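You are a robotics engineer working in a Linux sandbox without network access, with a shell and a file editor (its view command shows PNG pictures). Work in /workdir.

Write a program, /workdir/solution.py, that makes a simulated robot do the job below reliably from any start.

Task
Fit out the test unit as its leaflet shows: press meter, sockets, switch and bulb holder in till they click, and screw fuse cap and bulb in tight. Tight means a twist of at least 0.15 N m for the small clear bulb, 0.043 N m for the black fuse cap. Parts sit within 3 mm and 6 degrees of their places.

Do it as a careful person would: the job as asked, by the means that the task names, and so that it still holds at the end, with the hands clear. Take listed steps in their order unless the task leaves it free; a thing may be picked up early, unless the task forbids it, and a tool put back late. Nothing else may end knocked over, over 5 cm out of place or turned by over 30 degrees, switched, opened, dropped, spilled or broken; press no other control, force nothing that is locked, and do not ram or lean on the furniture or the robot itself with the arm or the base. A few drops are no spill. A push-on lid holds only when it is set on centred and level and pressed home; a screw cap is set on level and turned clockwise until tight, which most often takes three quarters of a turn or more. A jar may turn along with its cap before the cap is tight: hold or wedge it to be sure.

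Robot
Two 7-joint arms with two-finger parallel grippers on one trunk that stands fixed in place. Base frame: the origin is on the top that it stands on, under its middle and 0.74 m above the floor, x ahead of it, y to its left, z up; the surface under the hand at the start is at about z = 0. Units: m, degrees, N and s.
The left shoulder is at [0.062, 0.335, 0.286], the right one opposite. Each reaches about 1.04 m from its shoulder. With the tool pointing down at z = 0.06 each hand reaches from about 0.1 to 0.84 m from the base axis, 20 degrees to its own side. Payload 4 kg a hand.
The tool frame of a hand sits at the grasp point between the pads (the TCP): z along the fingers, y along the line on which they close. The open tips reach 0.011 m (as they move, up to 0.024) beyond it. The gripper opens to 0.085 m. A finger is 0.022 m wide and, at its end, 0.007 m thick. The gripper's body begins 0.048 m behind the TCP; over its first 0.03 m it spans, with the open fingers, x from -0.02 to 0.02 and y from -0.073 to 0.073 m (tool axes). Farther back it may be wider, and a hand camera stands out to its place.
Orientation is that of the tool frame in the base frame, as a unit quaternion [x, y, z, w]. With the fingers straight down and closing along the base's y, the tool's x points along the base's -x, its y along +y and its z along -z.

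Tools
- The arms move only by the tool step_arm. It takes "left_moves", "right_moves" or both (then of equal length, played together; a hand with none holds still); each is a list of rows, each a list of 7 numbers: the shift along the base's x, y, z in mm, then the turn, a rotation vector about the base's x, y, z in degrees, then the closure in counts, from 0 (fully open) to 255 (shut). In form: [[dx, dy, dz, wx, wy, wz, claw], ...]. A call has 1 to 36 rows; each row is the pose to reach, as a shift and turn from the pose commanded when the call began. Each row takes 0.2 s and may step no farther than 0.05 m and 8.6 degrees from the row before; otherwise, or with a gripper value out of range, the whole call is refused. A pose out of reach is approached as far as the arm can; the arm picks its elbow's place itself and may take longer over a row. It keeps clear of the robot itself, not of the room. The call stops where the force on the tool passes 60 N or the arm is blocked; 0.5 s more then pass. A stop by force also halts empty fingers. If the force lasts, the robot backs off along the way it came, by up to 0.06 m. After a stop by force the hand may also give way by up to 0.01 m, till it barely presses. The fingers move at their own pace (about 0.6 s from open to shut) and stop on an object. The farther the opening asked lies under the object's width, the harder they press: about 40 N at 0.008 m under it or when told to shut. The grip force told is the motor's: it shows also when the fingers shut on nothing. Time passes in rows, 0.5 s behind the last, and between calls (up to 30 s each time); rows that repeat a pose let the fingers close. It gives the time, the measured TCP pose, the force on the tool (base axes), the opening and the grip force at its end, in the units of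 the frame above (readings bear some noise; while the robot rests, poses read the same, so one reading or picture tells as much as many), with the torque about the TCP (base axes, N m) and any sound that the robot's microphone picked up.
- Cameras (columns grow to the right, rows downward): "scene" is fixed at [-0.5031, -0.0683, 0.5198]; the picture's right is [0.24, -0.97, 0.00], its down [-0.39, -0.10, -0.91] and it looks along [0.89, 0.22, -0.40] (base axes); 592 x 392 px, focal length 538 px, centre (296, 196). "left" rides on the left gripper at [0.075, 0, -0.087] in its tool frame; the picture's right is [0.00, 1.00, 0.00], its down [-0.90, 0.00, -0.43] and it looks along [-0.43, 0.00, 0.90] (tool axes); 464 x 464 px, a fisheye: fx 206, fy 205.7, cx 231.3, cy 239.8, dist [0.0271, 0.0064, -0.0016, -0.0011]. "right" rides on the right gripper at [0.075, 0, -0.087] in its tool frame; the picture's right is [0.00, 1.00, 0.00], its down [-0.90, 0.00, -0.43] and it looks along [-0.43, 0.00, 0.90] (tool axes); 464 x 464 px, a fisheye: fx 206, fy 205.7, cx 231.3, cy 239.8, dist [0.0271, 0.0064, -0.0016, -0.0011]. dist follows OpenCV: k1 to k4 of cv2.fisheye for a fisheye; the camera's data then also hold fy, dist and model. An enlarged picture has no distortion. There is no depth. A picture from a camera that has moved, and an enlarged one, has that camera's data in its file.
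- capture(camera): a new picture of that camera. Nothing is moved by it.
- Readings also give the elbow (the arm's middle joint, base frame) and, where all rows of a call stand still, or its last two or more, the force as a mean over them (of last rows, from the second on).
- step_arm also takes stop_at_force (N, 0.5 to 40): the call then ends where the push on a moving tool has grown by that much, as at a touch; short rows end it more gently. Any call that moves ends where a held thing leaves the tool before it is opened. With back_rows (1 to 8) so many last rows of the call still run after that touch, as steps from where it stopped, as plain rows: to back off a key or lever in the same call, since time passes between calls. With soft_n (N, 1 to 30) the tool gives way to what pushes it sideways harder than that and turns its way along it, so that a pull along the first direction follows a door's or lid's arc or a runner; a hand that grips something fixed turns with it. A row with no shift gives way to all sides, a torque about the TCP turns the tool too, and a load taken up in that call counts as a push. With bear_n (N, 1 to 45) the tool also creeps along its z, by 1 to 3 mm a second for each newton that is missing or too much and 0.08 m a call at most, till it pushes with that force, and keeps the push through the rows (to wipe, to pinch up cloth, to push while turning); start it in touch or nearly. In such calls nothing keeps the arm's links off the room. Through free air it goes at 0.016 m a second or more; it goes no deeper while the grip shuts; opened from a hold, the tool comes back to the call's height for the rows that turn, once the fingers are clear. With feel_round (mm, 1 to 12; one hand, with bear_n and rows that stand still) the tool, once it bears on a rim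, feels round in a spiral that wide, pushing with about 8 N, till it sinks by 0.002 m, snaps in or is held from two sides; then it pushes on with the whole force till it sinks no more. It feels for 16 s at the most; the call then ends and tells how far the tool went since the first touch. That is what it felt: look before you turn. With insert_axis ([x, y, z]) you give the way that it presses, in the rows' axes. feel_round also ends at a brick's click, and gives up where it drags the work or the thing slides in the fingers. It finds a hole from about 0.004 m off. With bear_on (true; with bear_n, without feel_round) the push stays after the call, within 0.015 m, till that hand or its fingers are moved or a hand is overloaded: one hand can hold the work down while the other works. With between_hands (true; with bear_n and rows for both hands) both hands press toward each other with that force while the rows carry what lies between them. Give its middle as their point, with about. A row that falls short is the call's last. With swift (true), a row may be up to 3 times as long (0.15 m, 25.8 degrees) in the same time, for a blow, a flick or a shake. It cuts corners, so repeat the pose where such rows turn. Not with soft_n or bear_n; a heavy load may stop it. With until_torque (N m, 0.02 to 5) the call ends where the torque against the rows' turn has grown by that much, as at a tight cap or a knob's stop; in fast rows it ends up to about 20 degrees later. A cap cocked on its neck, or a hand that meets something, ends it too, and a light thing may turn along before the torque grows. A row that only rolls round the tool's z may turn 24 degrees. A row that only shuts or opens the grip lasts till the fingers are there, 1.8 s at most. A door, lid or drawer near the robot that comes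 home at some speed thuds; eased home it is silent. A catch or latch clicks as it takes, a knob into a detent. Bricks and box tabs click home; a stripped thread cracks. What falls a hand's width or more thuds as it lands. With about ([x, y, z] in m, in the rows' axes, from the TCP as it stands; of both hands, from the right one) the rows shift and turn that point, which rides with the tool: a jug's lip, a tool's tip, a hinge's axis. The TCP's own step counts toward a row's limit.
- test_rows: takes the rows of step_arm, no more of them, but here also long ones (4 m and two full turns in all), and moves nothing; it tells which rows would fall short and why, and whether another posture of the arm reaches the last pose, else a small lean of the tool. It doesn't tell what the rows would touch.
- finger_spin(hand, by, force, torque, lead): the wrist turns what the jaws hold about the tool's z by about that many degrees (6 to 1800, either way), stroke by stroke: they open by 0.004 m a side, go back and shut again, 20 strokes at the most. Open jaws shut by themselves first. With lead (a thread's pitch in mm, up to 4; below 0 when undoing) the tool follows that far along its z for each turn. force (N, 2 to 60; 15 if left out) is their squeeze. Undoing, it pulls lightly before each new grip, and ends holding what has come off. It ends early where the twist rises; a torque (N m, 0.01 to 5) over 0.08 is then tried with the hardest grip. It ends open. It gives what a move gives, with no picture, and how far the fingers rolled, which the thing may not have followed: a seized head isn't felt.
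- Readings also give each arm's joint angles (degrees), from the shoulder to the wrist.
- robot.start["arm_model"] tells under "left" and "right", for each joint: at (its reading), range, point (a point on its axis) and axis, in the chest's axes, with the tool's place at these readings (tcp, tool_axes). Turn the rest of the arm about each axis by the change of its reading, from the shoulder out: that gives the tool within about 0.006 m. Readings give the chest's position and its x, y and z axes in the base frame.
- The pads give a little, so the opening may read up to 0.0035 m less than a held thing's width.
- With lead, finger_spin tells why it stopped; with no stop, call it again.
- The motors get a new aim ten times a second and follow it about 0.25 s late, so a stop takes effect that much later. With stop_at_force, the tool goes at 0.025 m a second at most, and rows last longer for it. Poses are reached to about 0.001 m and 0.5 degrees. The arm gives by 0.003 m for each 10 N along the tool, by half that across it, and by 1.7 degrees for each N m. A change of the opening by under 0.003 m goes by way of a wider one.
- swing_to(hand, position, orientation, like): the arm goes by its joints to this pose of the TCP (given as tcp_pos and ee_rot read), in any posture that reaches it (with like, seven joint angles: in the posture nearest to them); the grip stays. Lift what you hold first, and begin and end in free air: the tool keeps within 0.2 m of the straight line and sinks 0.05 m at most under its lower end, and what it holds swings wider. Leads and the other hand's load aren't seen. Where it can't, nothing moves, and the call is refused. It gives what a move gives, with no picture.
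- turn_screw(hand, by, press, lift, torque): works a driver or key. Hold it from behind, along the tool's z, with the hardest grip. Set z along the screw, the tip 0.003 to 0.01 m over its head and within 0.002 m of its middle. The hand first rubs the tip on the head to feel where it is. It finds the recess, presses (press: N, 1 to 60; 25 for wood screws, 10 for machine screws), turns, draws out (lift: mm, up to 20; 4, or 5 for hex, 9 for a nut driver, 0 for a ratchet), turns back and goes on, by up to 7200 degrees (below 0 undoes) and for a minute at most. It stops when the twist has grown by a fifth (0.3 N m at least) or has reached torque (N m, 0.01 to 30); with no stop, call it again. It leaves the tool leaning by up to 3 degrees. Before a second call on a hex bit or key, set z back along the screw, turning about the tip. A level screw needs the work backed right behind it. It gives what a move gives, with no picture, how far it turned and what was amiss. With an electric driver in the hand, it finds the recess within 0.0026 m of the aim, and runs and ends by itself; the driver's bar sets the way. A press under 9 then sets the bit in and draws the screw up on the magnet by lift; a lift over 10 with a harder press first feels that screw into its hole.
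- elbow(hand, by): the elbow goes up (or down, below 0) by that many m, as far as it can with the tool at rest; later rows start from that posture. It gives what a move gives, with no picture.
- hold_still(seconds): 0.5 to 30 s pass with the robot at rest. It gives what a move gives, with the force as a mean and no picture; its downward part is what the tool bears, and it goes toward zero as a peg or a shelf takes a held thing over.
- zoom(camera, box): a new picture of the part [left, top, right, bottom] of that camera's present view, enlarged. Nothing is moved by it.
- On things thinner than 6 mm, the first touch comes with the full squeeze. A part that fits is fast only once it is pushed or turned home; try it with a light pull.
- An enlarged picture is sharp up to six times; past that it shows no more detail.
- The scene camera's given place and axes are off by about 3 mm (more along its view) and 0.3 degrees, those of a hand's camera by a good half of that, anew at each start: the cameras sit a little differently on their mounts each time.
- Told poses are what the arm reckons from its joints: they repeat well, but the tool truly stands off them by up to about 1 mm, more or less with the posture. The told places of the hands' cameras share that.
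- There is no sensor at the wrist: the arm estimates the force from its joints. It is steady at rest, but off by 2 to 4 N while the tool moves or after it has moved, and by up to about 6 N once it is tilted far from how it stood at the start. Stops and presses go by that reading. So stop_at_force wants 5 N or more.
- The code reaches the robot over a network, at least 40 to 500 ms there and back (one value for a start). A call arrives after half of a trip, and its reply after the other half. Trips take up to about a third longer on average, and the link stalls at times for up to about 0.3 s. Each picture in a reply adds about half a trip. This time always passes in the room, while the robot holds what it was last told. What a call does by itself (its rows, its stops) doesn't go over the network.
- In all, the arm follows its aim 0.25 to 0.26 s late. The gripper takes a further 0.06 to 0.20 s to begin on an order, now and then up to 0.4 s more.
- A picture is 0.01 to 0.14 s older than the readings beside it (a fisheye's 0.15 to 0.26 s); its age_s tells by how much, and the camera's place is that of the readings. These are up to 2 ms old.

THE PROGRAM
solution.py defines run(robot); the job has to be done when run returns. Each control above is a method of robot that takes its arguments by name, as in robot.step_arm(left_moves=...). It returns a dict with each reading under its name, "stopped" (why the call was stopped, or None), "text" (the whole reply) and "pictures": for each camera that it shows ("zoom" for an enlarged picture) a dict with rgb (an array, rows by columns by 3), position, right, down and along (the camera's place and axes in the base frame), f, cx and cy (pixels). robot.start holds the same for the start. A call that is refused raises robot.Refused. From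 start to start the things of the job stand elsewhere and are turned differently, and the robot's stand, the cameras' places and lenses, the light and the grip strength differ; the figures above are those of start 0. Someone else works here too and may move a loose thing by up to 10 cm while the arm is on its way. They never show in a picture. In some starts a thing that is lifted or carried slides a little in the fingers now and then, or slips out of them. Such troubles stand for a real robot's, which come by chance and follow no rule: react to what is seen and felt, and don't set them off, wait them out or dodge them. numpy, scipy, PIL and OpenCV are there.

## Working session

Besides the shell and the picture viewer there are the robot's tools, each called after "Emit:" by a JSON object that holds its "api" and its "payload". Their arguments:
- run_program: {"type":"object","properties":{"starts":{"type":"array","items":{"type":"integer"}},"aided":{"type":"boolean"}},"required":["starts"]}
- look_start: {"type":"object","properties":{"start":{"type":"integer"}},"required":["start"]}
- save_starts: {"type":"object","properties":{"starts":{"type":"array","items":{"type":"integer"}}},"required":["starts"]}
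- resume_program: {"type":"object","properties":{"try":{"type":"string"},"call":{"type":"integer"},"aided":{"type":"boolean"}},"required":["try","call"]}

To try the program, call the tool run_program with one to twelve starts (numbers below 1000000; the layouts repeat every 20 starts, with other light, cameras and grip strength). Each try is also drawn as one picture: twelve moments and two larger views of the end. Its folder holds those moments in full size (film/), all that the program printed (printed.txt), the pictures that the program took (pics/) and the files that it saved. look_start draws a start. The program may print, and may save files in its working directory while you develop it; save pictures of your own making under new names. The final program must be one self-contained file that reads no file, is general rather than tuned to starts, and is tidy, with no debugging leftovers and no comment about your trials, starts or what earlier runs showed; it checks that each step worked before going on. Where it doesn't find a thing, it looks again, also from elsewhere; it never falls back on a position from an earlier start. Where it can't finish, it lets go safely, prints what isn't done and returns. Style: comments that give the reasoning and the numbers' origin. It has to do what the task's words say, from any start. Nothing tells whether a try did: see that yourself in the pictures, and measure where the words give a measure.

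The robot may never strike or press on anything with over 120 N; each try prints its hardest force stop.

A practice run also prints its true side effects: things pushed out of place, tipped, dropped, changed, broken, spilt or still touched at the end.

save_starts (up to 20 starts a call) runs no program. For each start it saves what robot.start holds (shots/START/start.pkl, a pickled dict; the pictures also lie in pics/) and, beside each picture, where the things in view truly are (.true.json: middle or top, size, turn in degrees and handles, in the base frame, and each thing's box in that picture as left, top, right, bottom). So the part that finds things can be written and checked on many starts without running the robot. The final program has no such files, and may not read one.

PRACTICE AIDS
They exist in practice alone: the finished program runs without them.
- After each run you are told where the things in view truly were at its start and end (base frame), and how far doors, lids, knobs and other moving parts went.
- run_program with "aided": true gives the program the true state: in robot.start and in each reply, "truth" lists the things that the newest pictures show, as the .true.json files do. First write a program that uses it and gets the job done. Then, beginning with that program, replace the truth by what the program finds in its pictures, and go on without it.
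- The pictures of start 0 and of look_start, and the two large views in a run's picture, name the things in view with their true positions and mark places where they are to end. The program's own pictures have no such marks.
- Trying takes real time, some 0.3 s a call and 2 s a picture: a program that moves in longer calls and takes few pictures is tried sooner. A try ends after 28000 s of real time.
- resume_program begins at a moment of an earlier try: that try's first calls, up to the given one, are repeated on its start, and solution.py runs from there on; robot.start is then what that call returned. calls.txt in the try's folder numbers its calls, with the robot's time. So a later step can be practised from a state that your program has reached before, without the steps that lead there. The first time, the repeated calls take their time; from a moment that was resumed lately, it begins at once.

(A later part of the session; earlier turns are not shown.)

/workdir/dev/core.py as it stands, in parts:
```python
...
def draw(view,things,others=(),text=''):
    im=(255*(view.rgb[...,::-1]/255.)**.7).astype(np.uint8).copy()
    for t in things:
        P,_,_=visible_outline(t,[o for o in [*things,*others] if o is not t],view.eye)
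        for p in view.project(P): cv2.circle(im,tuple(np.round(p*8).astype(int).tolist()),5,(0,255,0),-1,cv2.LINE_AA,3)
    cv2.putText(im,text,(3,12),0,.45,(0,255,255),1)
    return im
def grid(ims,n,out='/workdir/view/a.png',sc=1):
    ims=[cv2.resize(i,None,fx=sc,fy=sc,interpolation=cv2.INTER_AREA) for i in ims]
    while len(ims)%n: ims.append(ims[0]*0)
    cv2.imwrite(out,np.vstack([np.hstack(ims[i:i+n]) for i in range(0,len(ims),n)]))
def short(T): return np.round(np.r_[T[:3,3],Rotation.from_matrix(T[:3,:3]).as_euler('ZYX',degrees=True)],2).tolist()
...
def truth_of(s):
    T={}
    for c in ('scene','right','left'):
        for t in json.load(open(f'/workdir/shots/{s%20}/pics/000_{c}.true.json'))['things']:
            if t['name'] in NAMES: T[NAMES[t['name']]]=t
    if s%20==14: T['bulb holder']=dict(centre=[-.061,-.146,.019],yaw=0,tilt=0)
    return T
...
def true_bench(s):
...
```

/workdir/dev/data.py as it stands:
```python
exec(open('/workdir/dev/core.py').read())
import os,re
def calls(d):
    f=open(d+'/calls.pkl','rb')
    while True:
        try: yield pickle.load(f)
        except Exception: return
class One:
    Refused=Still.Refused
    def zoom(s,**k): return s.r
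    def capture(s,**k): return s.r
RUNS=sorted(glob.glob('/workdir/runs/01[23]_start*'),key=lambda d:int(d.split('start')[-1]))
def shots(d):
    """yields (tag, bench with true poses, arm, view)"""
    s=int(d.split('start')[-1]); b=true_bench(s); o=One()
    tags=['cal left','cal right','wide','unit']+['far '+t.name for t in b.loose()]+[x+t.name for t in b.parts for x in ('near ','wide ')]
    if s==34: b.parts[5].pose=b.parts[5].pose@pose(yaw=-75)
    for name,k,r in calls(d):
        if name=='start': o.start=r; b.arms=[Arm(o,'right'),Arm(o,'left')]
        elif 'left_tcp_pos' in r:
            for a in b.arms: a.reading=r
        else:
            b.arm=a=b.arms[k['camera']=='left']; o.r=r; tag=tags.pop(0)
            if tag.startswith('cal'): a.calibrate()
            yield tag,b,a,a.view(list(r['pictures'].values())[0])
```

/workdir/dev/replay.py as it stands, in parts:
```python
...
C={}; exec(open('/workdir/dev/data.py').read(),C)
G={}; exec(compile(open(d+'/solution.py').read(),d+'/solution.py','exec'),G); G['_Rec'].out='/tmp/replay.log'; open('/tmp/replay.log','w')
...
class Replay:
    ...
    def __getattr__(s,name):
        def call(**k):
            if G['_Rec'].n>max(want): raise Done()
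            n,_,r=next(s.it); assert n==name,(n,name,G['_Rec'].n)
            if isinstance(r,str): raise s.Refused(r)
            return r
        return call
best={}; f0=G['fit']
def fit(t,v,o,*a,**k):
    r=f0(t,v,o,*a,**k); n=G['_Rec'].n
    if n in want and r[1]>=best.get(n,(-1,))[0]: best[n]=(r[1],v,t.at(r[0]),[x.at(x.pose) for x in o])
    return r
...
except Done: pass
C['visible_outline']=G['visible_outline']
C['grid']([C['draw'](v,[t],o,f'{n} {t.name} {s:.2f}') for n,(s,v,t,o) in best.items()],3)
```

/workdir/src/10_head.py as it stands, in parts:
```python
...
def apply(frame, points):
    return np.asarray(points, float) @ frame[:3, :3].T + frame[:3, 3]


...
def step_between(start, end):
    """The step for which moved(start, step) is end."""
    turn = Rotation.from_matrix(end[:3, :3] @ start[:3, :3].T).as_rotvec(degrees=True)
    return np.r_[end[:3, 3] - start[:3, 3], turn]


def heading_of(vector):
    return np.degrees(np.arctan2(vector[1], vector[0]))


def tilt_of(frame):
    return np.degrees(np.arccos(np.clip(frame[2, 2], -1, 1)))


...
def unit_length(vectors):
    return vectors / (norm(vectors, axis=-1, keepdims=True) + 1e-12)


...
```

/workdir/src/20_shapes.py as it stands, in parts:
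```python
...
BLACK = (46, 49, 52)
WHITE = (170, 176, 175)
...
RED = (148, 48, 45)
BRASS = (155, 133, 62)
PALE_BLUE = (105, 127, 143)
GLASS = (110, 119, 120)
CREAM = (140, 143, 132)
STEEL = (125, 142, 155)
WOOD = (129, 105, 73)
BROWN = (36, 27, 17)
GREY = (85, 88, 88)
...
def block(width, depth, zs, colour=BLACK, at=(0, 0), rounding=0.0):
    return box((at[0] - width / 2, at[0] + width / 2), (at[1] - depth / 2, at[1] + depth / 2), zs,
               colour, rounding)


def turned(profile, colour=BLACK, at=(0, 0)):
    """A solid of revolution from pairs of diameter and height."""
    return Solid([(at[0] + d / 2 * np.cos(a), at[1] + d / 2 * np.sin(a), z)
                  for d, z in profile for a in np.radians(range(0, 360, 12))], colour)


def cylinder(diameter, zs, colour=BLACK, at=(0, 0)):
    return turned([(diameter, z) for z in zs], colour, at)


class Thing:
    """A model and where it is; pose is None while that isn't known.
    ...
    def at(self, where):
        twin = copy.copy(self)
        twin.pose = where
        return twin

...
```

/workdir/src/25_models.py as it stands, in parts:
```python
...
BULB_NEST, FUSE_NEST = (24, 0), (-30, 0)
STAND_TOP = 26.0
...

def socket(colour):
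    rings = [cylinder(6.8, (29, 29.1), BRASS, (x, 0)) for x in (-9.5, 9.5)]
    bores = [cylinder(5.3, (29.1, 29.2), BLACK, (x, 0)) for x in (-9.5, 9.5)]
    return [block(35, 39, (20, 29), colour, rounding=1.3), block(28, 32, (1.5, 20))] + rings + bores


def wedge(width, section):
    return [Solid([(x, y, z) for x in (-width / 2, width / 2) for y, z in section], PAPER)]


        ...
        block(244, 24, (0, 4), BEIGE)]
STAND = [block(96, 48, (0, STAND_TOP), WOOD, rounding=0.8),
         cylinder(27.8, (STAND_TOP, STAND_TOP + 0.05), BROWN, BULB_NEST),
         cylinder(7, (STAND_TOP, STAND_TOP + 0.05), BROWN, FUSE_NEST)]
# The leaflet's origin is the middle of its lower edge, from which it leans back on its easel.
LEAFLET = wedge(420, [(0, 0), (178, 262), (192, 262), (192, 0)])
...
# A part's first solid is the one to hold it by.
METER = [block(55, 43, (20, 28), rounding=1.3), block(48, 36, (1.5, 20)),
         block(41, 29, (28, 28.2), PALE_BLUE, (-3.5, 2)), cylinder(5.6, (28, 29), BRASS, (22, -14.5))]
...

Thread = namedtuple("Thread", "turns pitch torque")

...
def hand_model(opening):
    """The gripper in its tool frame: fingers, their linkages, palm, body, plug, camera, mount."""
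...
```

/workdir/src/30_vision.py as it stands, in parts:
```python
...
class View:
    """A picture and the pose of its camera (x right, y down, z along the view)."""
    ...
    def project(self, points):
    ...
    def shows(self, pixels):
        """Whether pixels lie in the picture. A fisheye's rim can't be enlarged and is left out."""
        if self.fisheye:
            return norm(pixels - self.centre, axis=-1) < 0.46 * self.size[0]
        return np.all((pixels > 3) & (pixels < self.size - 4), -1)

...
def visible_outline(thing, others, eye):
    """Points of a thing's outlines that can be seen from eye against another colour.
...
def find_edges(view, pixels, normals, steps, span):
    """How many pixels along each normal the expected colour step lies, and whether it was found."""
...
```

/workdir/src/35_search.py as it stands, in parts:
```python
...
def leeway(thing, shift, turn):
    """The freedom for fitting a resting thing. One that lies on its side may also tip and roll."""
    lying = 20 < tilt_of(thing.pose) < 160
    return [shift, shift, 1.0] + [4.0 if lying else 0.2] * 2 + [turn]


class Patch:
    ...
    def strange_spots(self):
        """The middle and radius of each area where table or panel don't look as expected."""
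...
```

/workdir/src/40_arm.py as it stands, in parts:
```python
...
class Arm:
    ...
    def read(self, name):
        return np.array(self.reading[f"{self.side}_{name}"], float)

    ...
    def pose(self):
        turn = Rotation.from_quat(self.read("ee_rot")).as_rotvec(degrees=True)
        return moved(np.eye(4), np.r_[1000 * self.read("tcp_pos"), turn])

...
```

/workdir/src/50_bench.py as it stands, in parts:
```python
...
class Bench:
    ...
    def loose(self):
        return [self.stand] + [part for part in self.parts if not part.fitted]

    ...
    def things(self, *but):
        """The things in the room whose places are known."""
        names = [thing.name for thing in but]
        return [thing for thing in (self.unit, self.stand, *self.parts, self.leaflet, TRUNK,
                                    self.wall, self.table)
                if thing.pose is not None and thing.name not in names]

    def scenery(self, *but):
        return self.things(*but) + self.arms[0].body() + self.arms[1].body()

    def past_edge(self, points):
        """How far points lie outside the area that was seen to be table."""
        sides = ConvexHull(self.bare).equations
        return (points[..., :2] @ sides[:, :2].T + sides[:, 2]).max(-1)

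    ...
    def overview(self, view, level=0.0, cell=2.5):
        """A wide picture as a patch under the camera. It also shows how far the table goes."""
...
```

View /workdir/view/a.png

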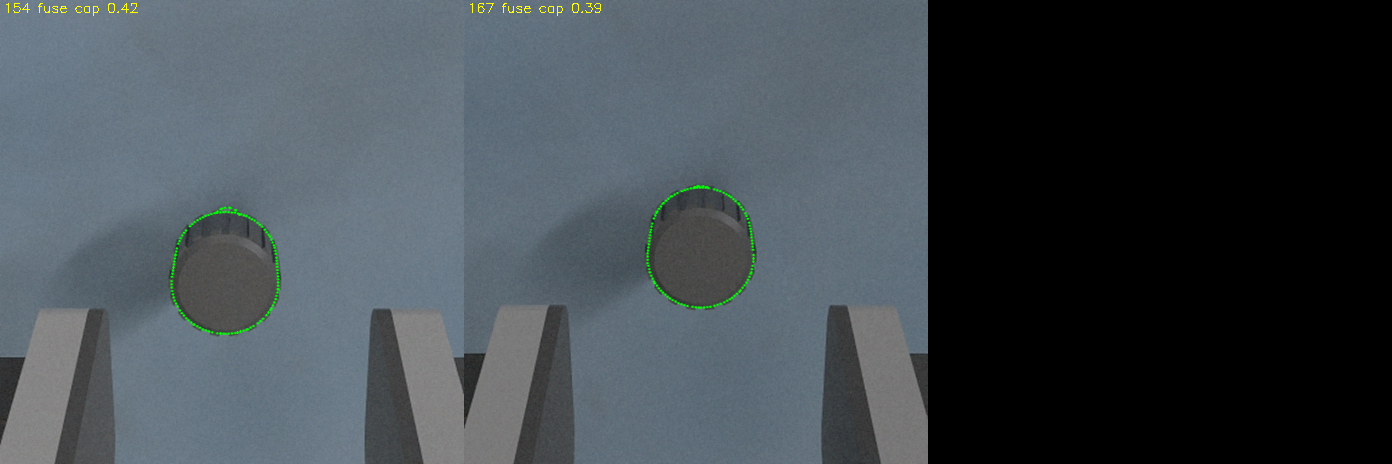

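```bash
cd /workdir && python - <<'EOF'
s=open('dev/replay.py').read()
s=s.replace("    return r\nG['fit']=fit","""    if DUMP and not v.fisheye and sys._getframe(1).f_code.co_name=='refine' and r[1]>.35: keep.append((t.name,r[0],dict(v.__dict__,rgb=v.rgb.astype(np.uint8)),[(x.name,x.pose,round(2*abs(x.solids[0].corners[:,1]).min()) if x.name=='hand' else 0) for x in o]))
    return r
import os
DUMP=os.environ.get('DUMP'); keep=[]
G['fit']=fit""").replace("C['visible_outline']=","if DUMP: pickle.dump(keep,open(f'/tmp/keep_{sys.argv[1]}.pkl','wb')); sys.exit()\nC['visible_outline']=")
open('dev/replay.py','w').write(s)
EOF
export OMP_NUM_THREADS=1 OPENBLAS_NUM_THREADS=1
echo 40 49 51 52 | xargs -n1 -P2 -I{} -d' ' sh -c 'DUMP=1 python dev/replay.py 014_start$(echo {}) 999 >/dev/null'; ls -la /tmp/keep*
cat > dev/dims.py <<'EOF'
exec(open('/workdir/dev/data.py').read())
def load():
    D={}; b=true_bench(0); by={t.name:t for t in b.things()}
    for f in glob.glob('/tmp/keep_*.pkl'):
        for name,P,vd,oth in pickle.load(open(f,'rb')):
            v=View.__new__(View); v.__dict__=dict(vd)
            if tilt_of(P)<3 and (abs(P[2,3])<3): D.setdefault(name,[]).append([P,v,[(hand_model(w) if n=='hand' else by[n]).at(p) for n,p,w in oth if n!='link']])
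    for d in RUNS:
        for tag,b,a,v in shots(d):
            if tag.startswith('near') or tag=='far stand':
                t=[t for t in b.loose() if t.name==tag.split(' ',1)[1]][0]; o=b.scenery(t)
                if tilt_of(t.pose)>3: continue
                w,sh=fit(t,v,o,leeway(t,4,3),(6,4,2,1,.5)); v.rgb=v.rgb.astype(np.uint8)
                if sh>.55: D.setdefault(t.name,[]).append([w,v,o])
    return D
def solve(data,make,th,rounds=3):
    names=list(th); x=np.array([th[n] for n in names],float); x0=x.copy()
    mk=lambda x:make(**dict(zip(names,x)))
    sup=lambda S,n:np.array([(s.corners@n.T).max(0)+s.rounding for s in S])
    for it in range(rounds):
        S=mk(x); Sd=[mk(x+.05*e) for e in np.eye(len(x))]; H=np.eye(len(x))*1.; g=(x0-x)*1.; shares=[]; zs=[]
        for item in data:
            P,v,o=item; v=copy.copy(v); v.rgb=v.rgb.astype(np.float32); E=pose(*P[:2,3],0,heading_of(P[:3,0])); T=Thing('t',S,P)
            P,sh=fit(T,v,o,leeway(T,3,3),(1.5,.8,.5),E); item[0]=P; shares.append(sh); zs.append(P[2,3])
            pts,out,st=visible_outline(T.at(P),o,v.eye); px=v.project(pts)
            al=v.project(pts+.1*np.cross(out,unit_length(pts-v.eye))); nn=unit_length((al-px)[:,::-1]*[-1,1]); pm=np.sum((v.project(pts+.1*out)-px)*nn,1)/.1
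            gaps,ok=find_edges(v,px,nn*np.sign(pm)[:,None],st,max(2.5,.9*np.median(abs(pm)))); r=gaps/abs(pm); ok&=v.shows(px)
            nl=out@P[:3,:3]; h=sup(S,nl); own=abs(h-np.sum(apply(inv(P),pts)*nl,1)).argmin(0); i=np.arange(len(own))
            J=np.stack([(sup(s,nl)[own,i]-h[own,i])/.05 for s in Sd],1); B=np.c_[out,np.radians(np.cross(pts-P[:3,3],out))]
            w=ok/(1+(r/.3)**2)/.5**2; Q=np.diag(1/np.array([30,30,.8,.3,.3,30])**2); r=r+B@step_between(E,P)
            K=inv((B.T*w)@B+Q); C=(J.T*w)@B
            H+=(J.T*w)@J-C@K@C.T; g+=(J.T*w)@r-C@K@((B.T*w)@r)
        x=x+np.linalg.solve(H,g); print('  n',len(data),'share %.2f min %.2f z %.2f+-%.2f'%(np.mean(shares),min(shares),np.mean(zs),np.std(zs)))
    print(' '.join('%s=%.2f(%.2f)'%(n,a,b) for n,a,b in zip(names,x,np.sqrt(np.diag(inv(H))))))
if __name__=='__main__':
    D=load()
    print('meter'); solve(D['meter'],lambda w,d,z0,z1,r,bw,bd,bz,dw,dd,dx,dy,dz,k,kx,ky,kz:[block(w,d,(z0,z1),rounding=r),block(bw,bd,(bz,z0)),block(dw,dd,(z1-1,z1+max(dz,.05)),PALE_BLUE,(dx,dy)),cylinder(k,(z1-1,z1+max(kz,.05)),BRASS,(kx,ky))],dict(w=55,d=43,z0=20,z1=28,r=1.3,bw=48,bd=36,bz=1.5,dw=41,dd=29,dx=-3.5,dy=2,dz=.2,k=5.6,kx=22,ky=-14.5,kz=1),4)
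    for n,c in (('black socket',BLACK),('white socket',WHITE)):
        print(n); solve(D[n],lambda w,d,z0,z1,r,bw,bd,bz,ro,ri,rx:[block(w,d,(z0,z1),c,rounding=r),block(bw,bd,(bz,z0))]+[cylinder(ro,(z1,z1+.1),BRASS,(x,0)) for x in (-rx,rx)]+[cylinder(ri,(z1+.1,z1+.2),BLACK,(x,0)) for x in (-rx,rx)],dict(w=35,d=39,z0=20,z1=29,r=1.3,bw=28,bd=32,bz=1.5,ro=6.8,ri=5.3,rx=9.5))
    print('switch'); solve(D['switch'],lambda w,d,z0,z1,r,bw,bd,bz,rw,rd,rz,rr:[block(w,d,(z0,z1),rounding=r),block(bw,bd,(bz,z0)),block(rw,rd,(z1-rr,rz),RED,rounding=rr)],dict(w=19,d=25,z0=14,z1=23,r=1.4,bw=14,bd=20,bz=1.5,rw=11.3,rd=17.3,rz=25.4,rr=.5))
    print('fuse'); solve(D['fuse cap'],lambda d,z0,z1,dt,z2,f,fz:[turned([(d,z0),(d,z1),(dt,z2)]),cylinder(f,(fz,z0),STEEL)],dict(d=16.8,z0=21,z1=32,dt=14.3,z2=33,f=5,fz=0))
    print('holder'); solve(D['bulb holder'],lambda d,z2,c,z0,z1,f,fz,i:[cylinder(d,(z1,z2),WHITE),cylinder(c,(z0,z1),WHITE),block(f,f,(fz,z0),WHITE),cylinder(i,(z2,z2+.05),GREY)],dict(d=39,z2=38,c=42,z0=12,z1=15.7,f=28,fz=1.5,i=32))
    print('bulb'); solve(D['bulb'],lambda g,gz,t,tz,c,z0,z1,n:[turned([(g*np.cos(a),gz+g/2*np.sin(a)) for a in np.radians(range(-84,85,12))],GLASS),turned([(t,tz),(c,z0),(c,z1)],STEEL),cylinder(c,(z1,z1+.1),CREAM),turned([(c,z1+.1),(n,36)],GLASS)],dict(g=44.8,gz=52,t=10,tz=0,c=26,z0=7.3,z1=25.2,n=28.6))
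    print('stand'); solve(D['stand'],lambda w,d,h,r,a,ax,b,bx:[block(w,d,(0,h),WOOD,rounding=r),cylinder(a,(h,h+.05),BROWN,(ax,0)),cylinder(b,(h,h+.05),BROWN,(bx,0))],dict(w=96,d=48,h=26,r=.8,a=27.8,ax=24,b=7,bx=-30))
EOF
time python dev/dims.py
```

```text
-rw-r--r-- 1 agent agent 27864674 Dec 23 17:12 /tmp/keep_014_start40.pkl
-rw-r--r-- 1 agent agent 27216586 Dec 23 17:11 /tmp/keep_014_start49.pkl
-rw-r--r-- 1 agent agent 21385087 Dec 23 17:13 /tmp/keep_014_start51.pkl
-rw-r--r-- 1 agent agent 22680701 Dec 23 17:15 /tmp/keep_014_start52.pkl
meter
  n 27 share 0.75 min 0.58 z 0.74+-0.44
  n 27 share 0.95 min 0.78 z 0.14+-0.47
  n 27 share 0.95 min 0.77 z 0.06+-0.48
  n 27 share 0.95 min 0.77 z 0.05+-0.48
w=54.75(0.15) d=42.74(0.12) z0=19.99(0.44) z1=28.91(0.42) r=0.90(0.19) bw=48.15(0.14) bd=36.15(0.11) bz=1.74(0.47) dw=40.03(0.12) dd=28.03(0.09) dx=-3.49(0.03) dy=2.00(0.02) dz=0.23(0.09) k=5.44(0.11) kx=21.58(0.08) ky=-14.01(0.07) kz=0.96(0.13)
black socket
  n 26 share 0.93 min 0.82 z -0.14+-0.54
  n 26 share 0.93 min 0.81 z -0.01+-0.52
  n 26 share 0.93 min 0.81 z 0.06+-0.51
w=34.75(0.10) d=38.68(0.11) z0=20.43(0.45) z1=29.55(0.43) r=1.28(0.08) bw=27.91(0.10) bd=32.01(0.10) bz=2.19(0.50) ro=6.47(0.04) ri=5.34(0.04) rx=9.46(0.03)
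white socket
  n 27 share 0.88 min 0.72 z -0.03+-0.42
  n 27 share 0.89 min 0.77 z -0.03+-0.43
  n 27 share 0.90 min 0.78 z 0.05+-0.43
w=34.51(0.10) d=38.52(0.11) z0=20.52(0.45) z1=29.48(0.43) r=0.85(0.08) bw=27.98(0.09) bd=31.88(0.10) bz=2.20(0.49) ro=6.56(0.04) ri=5.47(0.04) rx=9.46(0.03)
switch
  n 25 share 0.83 min 0.62 z -0.01+-0.31
  n 25 share 0.81 min 0.58 z -0.06+-0.33
  n 25 share 0.81 min 0.57 z -0.02+-0.34
w=19.05(0.10) d=24.92(0.09) z0=14.51(0.45) z1=23.53(0.42) r=1.61(0.16) bw=14.04(0.07) bd=20.07(0.07) bz=2.49(0.48) rw=10.82(0.07) rd=16.98(0.08) rz=25.57(0.42) rr=-0.75(0.14)
fuse
  n 34 share 0.88 min 0.72 z 0.57+-0.29
  n 34 share 0.88 min 0.79 z 0.26+-0.22
  n 34 share 0.87 min 0.76 z 0.13+-0.22
d=17.22(0.03) z0=21.34(0.12) z1=31.97(0.10) dt=14.31(0.63) z2=33.31(0.29) f=5.15(0.04) fz=0.91(0.15)
holder
  n 24 share 0.89 min 0.72 z 0.07+-0.59
  n 24 share 0.90 min 0.74 z 0.03+-0.61
  n 24 share 0.90 min 0.75 z 0.03+-0.61
d=39.07(0.10) z2=38.07(0.39) c=42.08(0.11) z0=11.96(0.45) z1=15.56(0.46) f=27.91(0.09) fz=1.71(0.47) i=31.87(0.09)
bulb
  n 21 share 0.73 min 0.60 z -0.42+-0.40
  n 21 share 0.75 min 0.59 z -0.10+-0.37
  n 21 share 0.79 min 0.63 z -0.04+-0.39
g=44.73(0.09) gz=51.27(0.31) t=9.43(0.70) tz=0.39(0.32) c=26.16(0.06) z0=8.72(0.39) z1=24.18(0.36) n=28.14(0.15)
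stand
  n 19 share 0.98 min 0.78 z -0.08+-0.35
  n 19 share 0.98 min 0.81 z 0.03+-0.33
  n 19 share 0.98 min 0.82 z 0.04+-0.35
w=95.75(0.12) d=47.69(0.04) h=25.93(0.15) r=0.28(0.16) a=28.03(0.04) ax=23.99(0.06) b=7.19(0.07) bx=-29.96(0.07)xargs: warning: options --max-args and --replace/-I/-i are mutually exclusive, ignoring previous --max-args value

real	0m37.542s
user	0m36.793s
sys	0m0.578s
```

```bash
cd /workdir && python - <<'EOF'
def edit(f,*pairs):
    s=open(f).read()
    for a,b in zip(pairs[::2],pairs[1::2]):
        assert s.count(a)==1,(f,a)
        s=s.replace(a,b)
    open(f,'w').write(s)
open('dev/ed.py','w').write('''def edit(f,*pairs):
    s=open(f).read()
    for a,b in zip(pairs[::2],pairs[1::2]):
        assert s.count(a)==1,(f,s.count(a),a)
        s=s.replace(a,b)
    open(f,'w').write(s)
def between(f,a,b,new):
    s=open(f).read(); i=s.index(a); j=s.index(b,i) if b else len(s)
    open(f,'w').write(s[:i]+new+s[j:])
''')
exec(open('dev/ed.py').read())
between('src/25_models.py','def socket','def wedge','''def socket(colour):
    rings = [cylinder(6.5, (29.3, 29.4), BRASS, (x, 0)) for x in (-9.5, 9.5)]
    bores = [cylinder(5.4, (29.4, 29.5), BLACK, (x, 0)) for x in (-9.5, 9.5)]
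    return [block(34.7, 38.7, (20.2, 29.3), colour, rounding=1.1), block(28, 32, (2, 20.2)),
            *rings, *bores]


''')
between('src/25_models.py','STAND = [','# The leaflet','''STAND = [block(95.8, 47.8, (0, STAND_TOP), WOOD, rounding=0.4),
         cylinder(28, (STAND_TOP, STAND_TOP + 0.05), BROWN, BULB_NEST),
         cylinder(7.1, (STAND_TOP, STAND_TOP + 0.05), BROWN, FUSE_NEST)]
''')
between('src/25_models.py','METER = [','Thread = ','''METER = [block(54.8, 42.8, (20, 29), rounding=0.9), block(48, 36, (2, 20)),
         block(40, 28, (29, 29.2), PALE_BLUE, (-3.5, 2)),
         cylinder(5.5, (29, 30), BRASS, (21.6, -14))]
SWITCH = [block(19, 25, (14.2, 23.3), rounding=1.6), block(14, 20, (2, 14.2)),
          block(11, 17, (23.3, 25.4), RED)]
FUSE_CAP = [turned([(17.2, 21.3), (17.2, 32), (14.3, 33.3)]), cylinder(5.1, (5, 21.3), GLASS),
            cylinder(5.1, (0.5, 5), GREY), cylinder(5, (5, 5.1), WHITE)]
HOLDER = [cylinder(39, (15.6, 38), WHITE), cylinder(42, (12, 15.6), WHITE),
          block(28, 28, (1.7, 12), WHITE), cylinder(32, (38, 38.05), GREY)]
BULB = [turned([(44.7 * np.cos(a), 51.5 + 22.35 * np.sin(a))
                for a in np.radians(range(-84, 85, 12))], GLASS),
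        turned([(9.5, 0.4), (26.1, 8.7), (26.1, 24.4)], STEEL), cylinder(26.1, (24.4, 24.5), CREAM),
        turned([(26.1, 24.5), (28.2, 36)], GLASS)]

''')
EOF
export OMP_NUM_THREADS=1 OPENBLAS_NUM_THREADS=1; grep -B7 -m1 "no clear way" runs/014_start51/log.txt | cut -c1-130;  grep -B3 -m1 "no clear way" runs/014_start52/log.txt | cut -c1-160; cat > /tmp/t10.py <<'EOF'
exec(open('/workdir/dev/data.py').read())
ims=[]; tot=0; miss=0
for d in RUNS:
    for tag,b,a,v in shots(d):
        if tag.startswith('wide'):
            p=b.overview(v); sp=[(c,r) for c,r in p.strange_spots() if r<130 and b.past_edge(c)<15]; tot+=1
            if sp:
                im=draw(v,[],text=d[-2:]+tag)
                for c,r in sp: cv2.circle(im,tuple(v.project(c).astype(int).tolist()),int(5+r*206/norm(c-v.eye)),(0,0,255),2)
                ims.append(im)
print(len(ims),tot); grid(ims[::len(ims)//12+1],4,sc=.75)
EOF
python /tmp/t10.py
```

```text
184 t311   . step_arm l 11  [469.  617.  254.6] F [-0.7 -1.7 -0.2] w 85.3 0.1 q [-13  31  36  80 -18  75 -10] left joints allow a 
185 t312   . elbow l  {'by': 0.029205367264013606} [468.8 617.2 255.1] F [-1.2 -1.2  0.9] w 85.3 0.1 q [-16  30  31  80 -15  74 -1
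186 t312  scan puzzles [] missing ['fuse cap']
186 t312  look at [140. 420.  10.]
187 t315   . step_arm l 9  [278.3 527.7 205.8] F [-0.9 -1.6  0.5] w 85.3 0.1 q [  0   6  48 122  -6  53 -69] left joints allow a t
188 t315  scan puzzles [] missing ['fuse cap']
188 t315  look at [ 642. -181.   10.]
188 t315 SETBACK there is no clear way for the hand
206 t489   . step_arm l 21  [427.3  73.  330.4] F [-0.8 -0.8  0.9] w 27.9 0.1 q [53 20 27 80 -9 83  9] left joints allow a turn about the tool's z of: [180.0, -
207 t492   . swing_to l   [306.1 351.8 875.9] F [-0.4 -1.4  1.9] w 27.9 0.0 q [ -3 -12   0  22   2 105   0]
208 t496   . swing_to r   [347.8  13.5 329.9] F [-0.1  1.4  1.7] w 36.0 0.1 q [48 19 -3 79  1 82 -1]
208 t496 SETBACK there is no clear way for the hand
61 128
```

View /workdir/view/a.png

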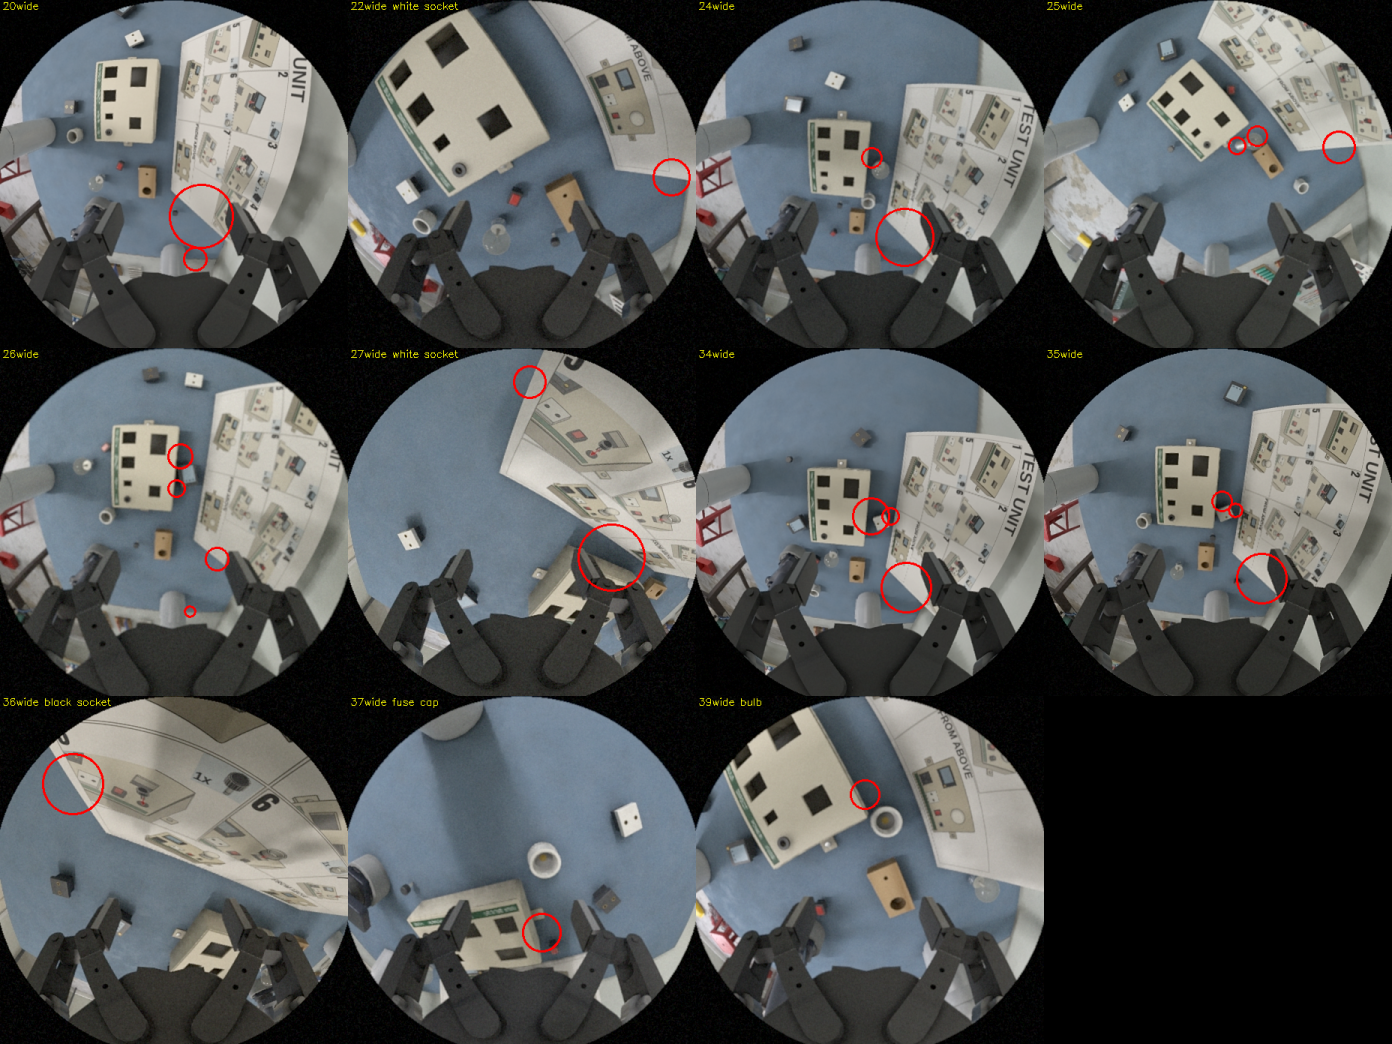

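```bash
cd /workdir && cat > /tmp/t11.py <<'EOF'
__name__='x'
exec(open('/workdir/dev/dims.py').read())
print({k:v for k,v in truth_of(2)['leaflet'].items() if k!='box'})
data=[]; T=[]
for d in RUNS:
    for tag,b,a,v in shots(d):
        if tag in ('wide','wide meter','wide bulb'): data.append([b.leaflet.pose,v,b.scenery(b.leaflet)]); T.append(b.leaflet.pose)
for y in (140,148,156,164,172,180):
    sh=[fit(Thing('l',wedge(420,[(0,0),(y,262),(y+3,260),(3,0)]),P),v,o,[5,5,0,0,0,1],(10,6,4,2)) for P,v,o in data]
    e=np.array([short(inv(P)@w)[:2] for P,(w,_) in zip(T,sh)])
    print(y,np.mean([s for _,s in sh]),e.mean(0),e.std(0))
EOF
python /tmp/t11.py
```

```text
{'name': 'test unit leaflet', 'centre': [0.614, 0.202, 0.133], 'size': [0.42, 0.193, 0.265], 'yaw': -90.0, 'tilt': 0, 'foot_top_z': [0.0, 0.265]}
140 0.8933130126390253 [-0.19  1.11] [1.26 1.33]
148 0.8886960115791753 [-0.07  1.03] [1.73 1.4 ]
156 0.8348775266473775 [0.   1.01] [2.29 1.4 ]
164 0.8404470652364728 [0.3  1.21] [2.79 1.51]
172 0.7933526472770488 [0.2  1.09] [2.94 1.38]
180 0.7879346347095177 [0.03 1.21] [2.96 1.52]
```

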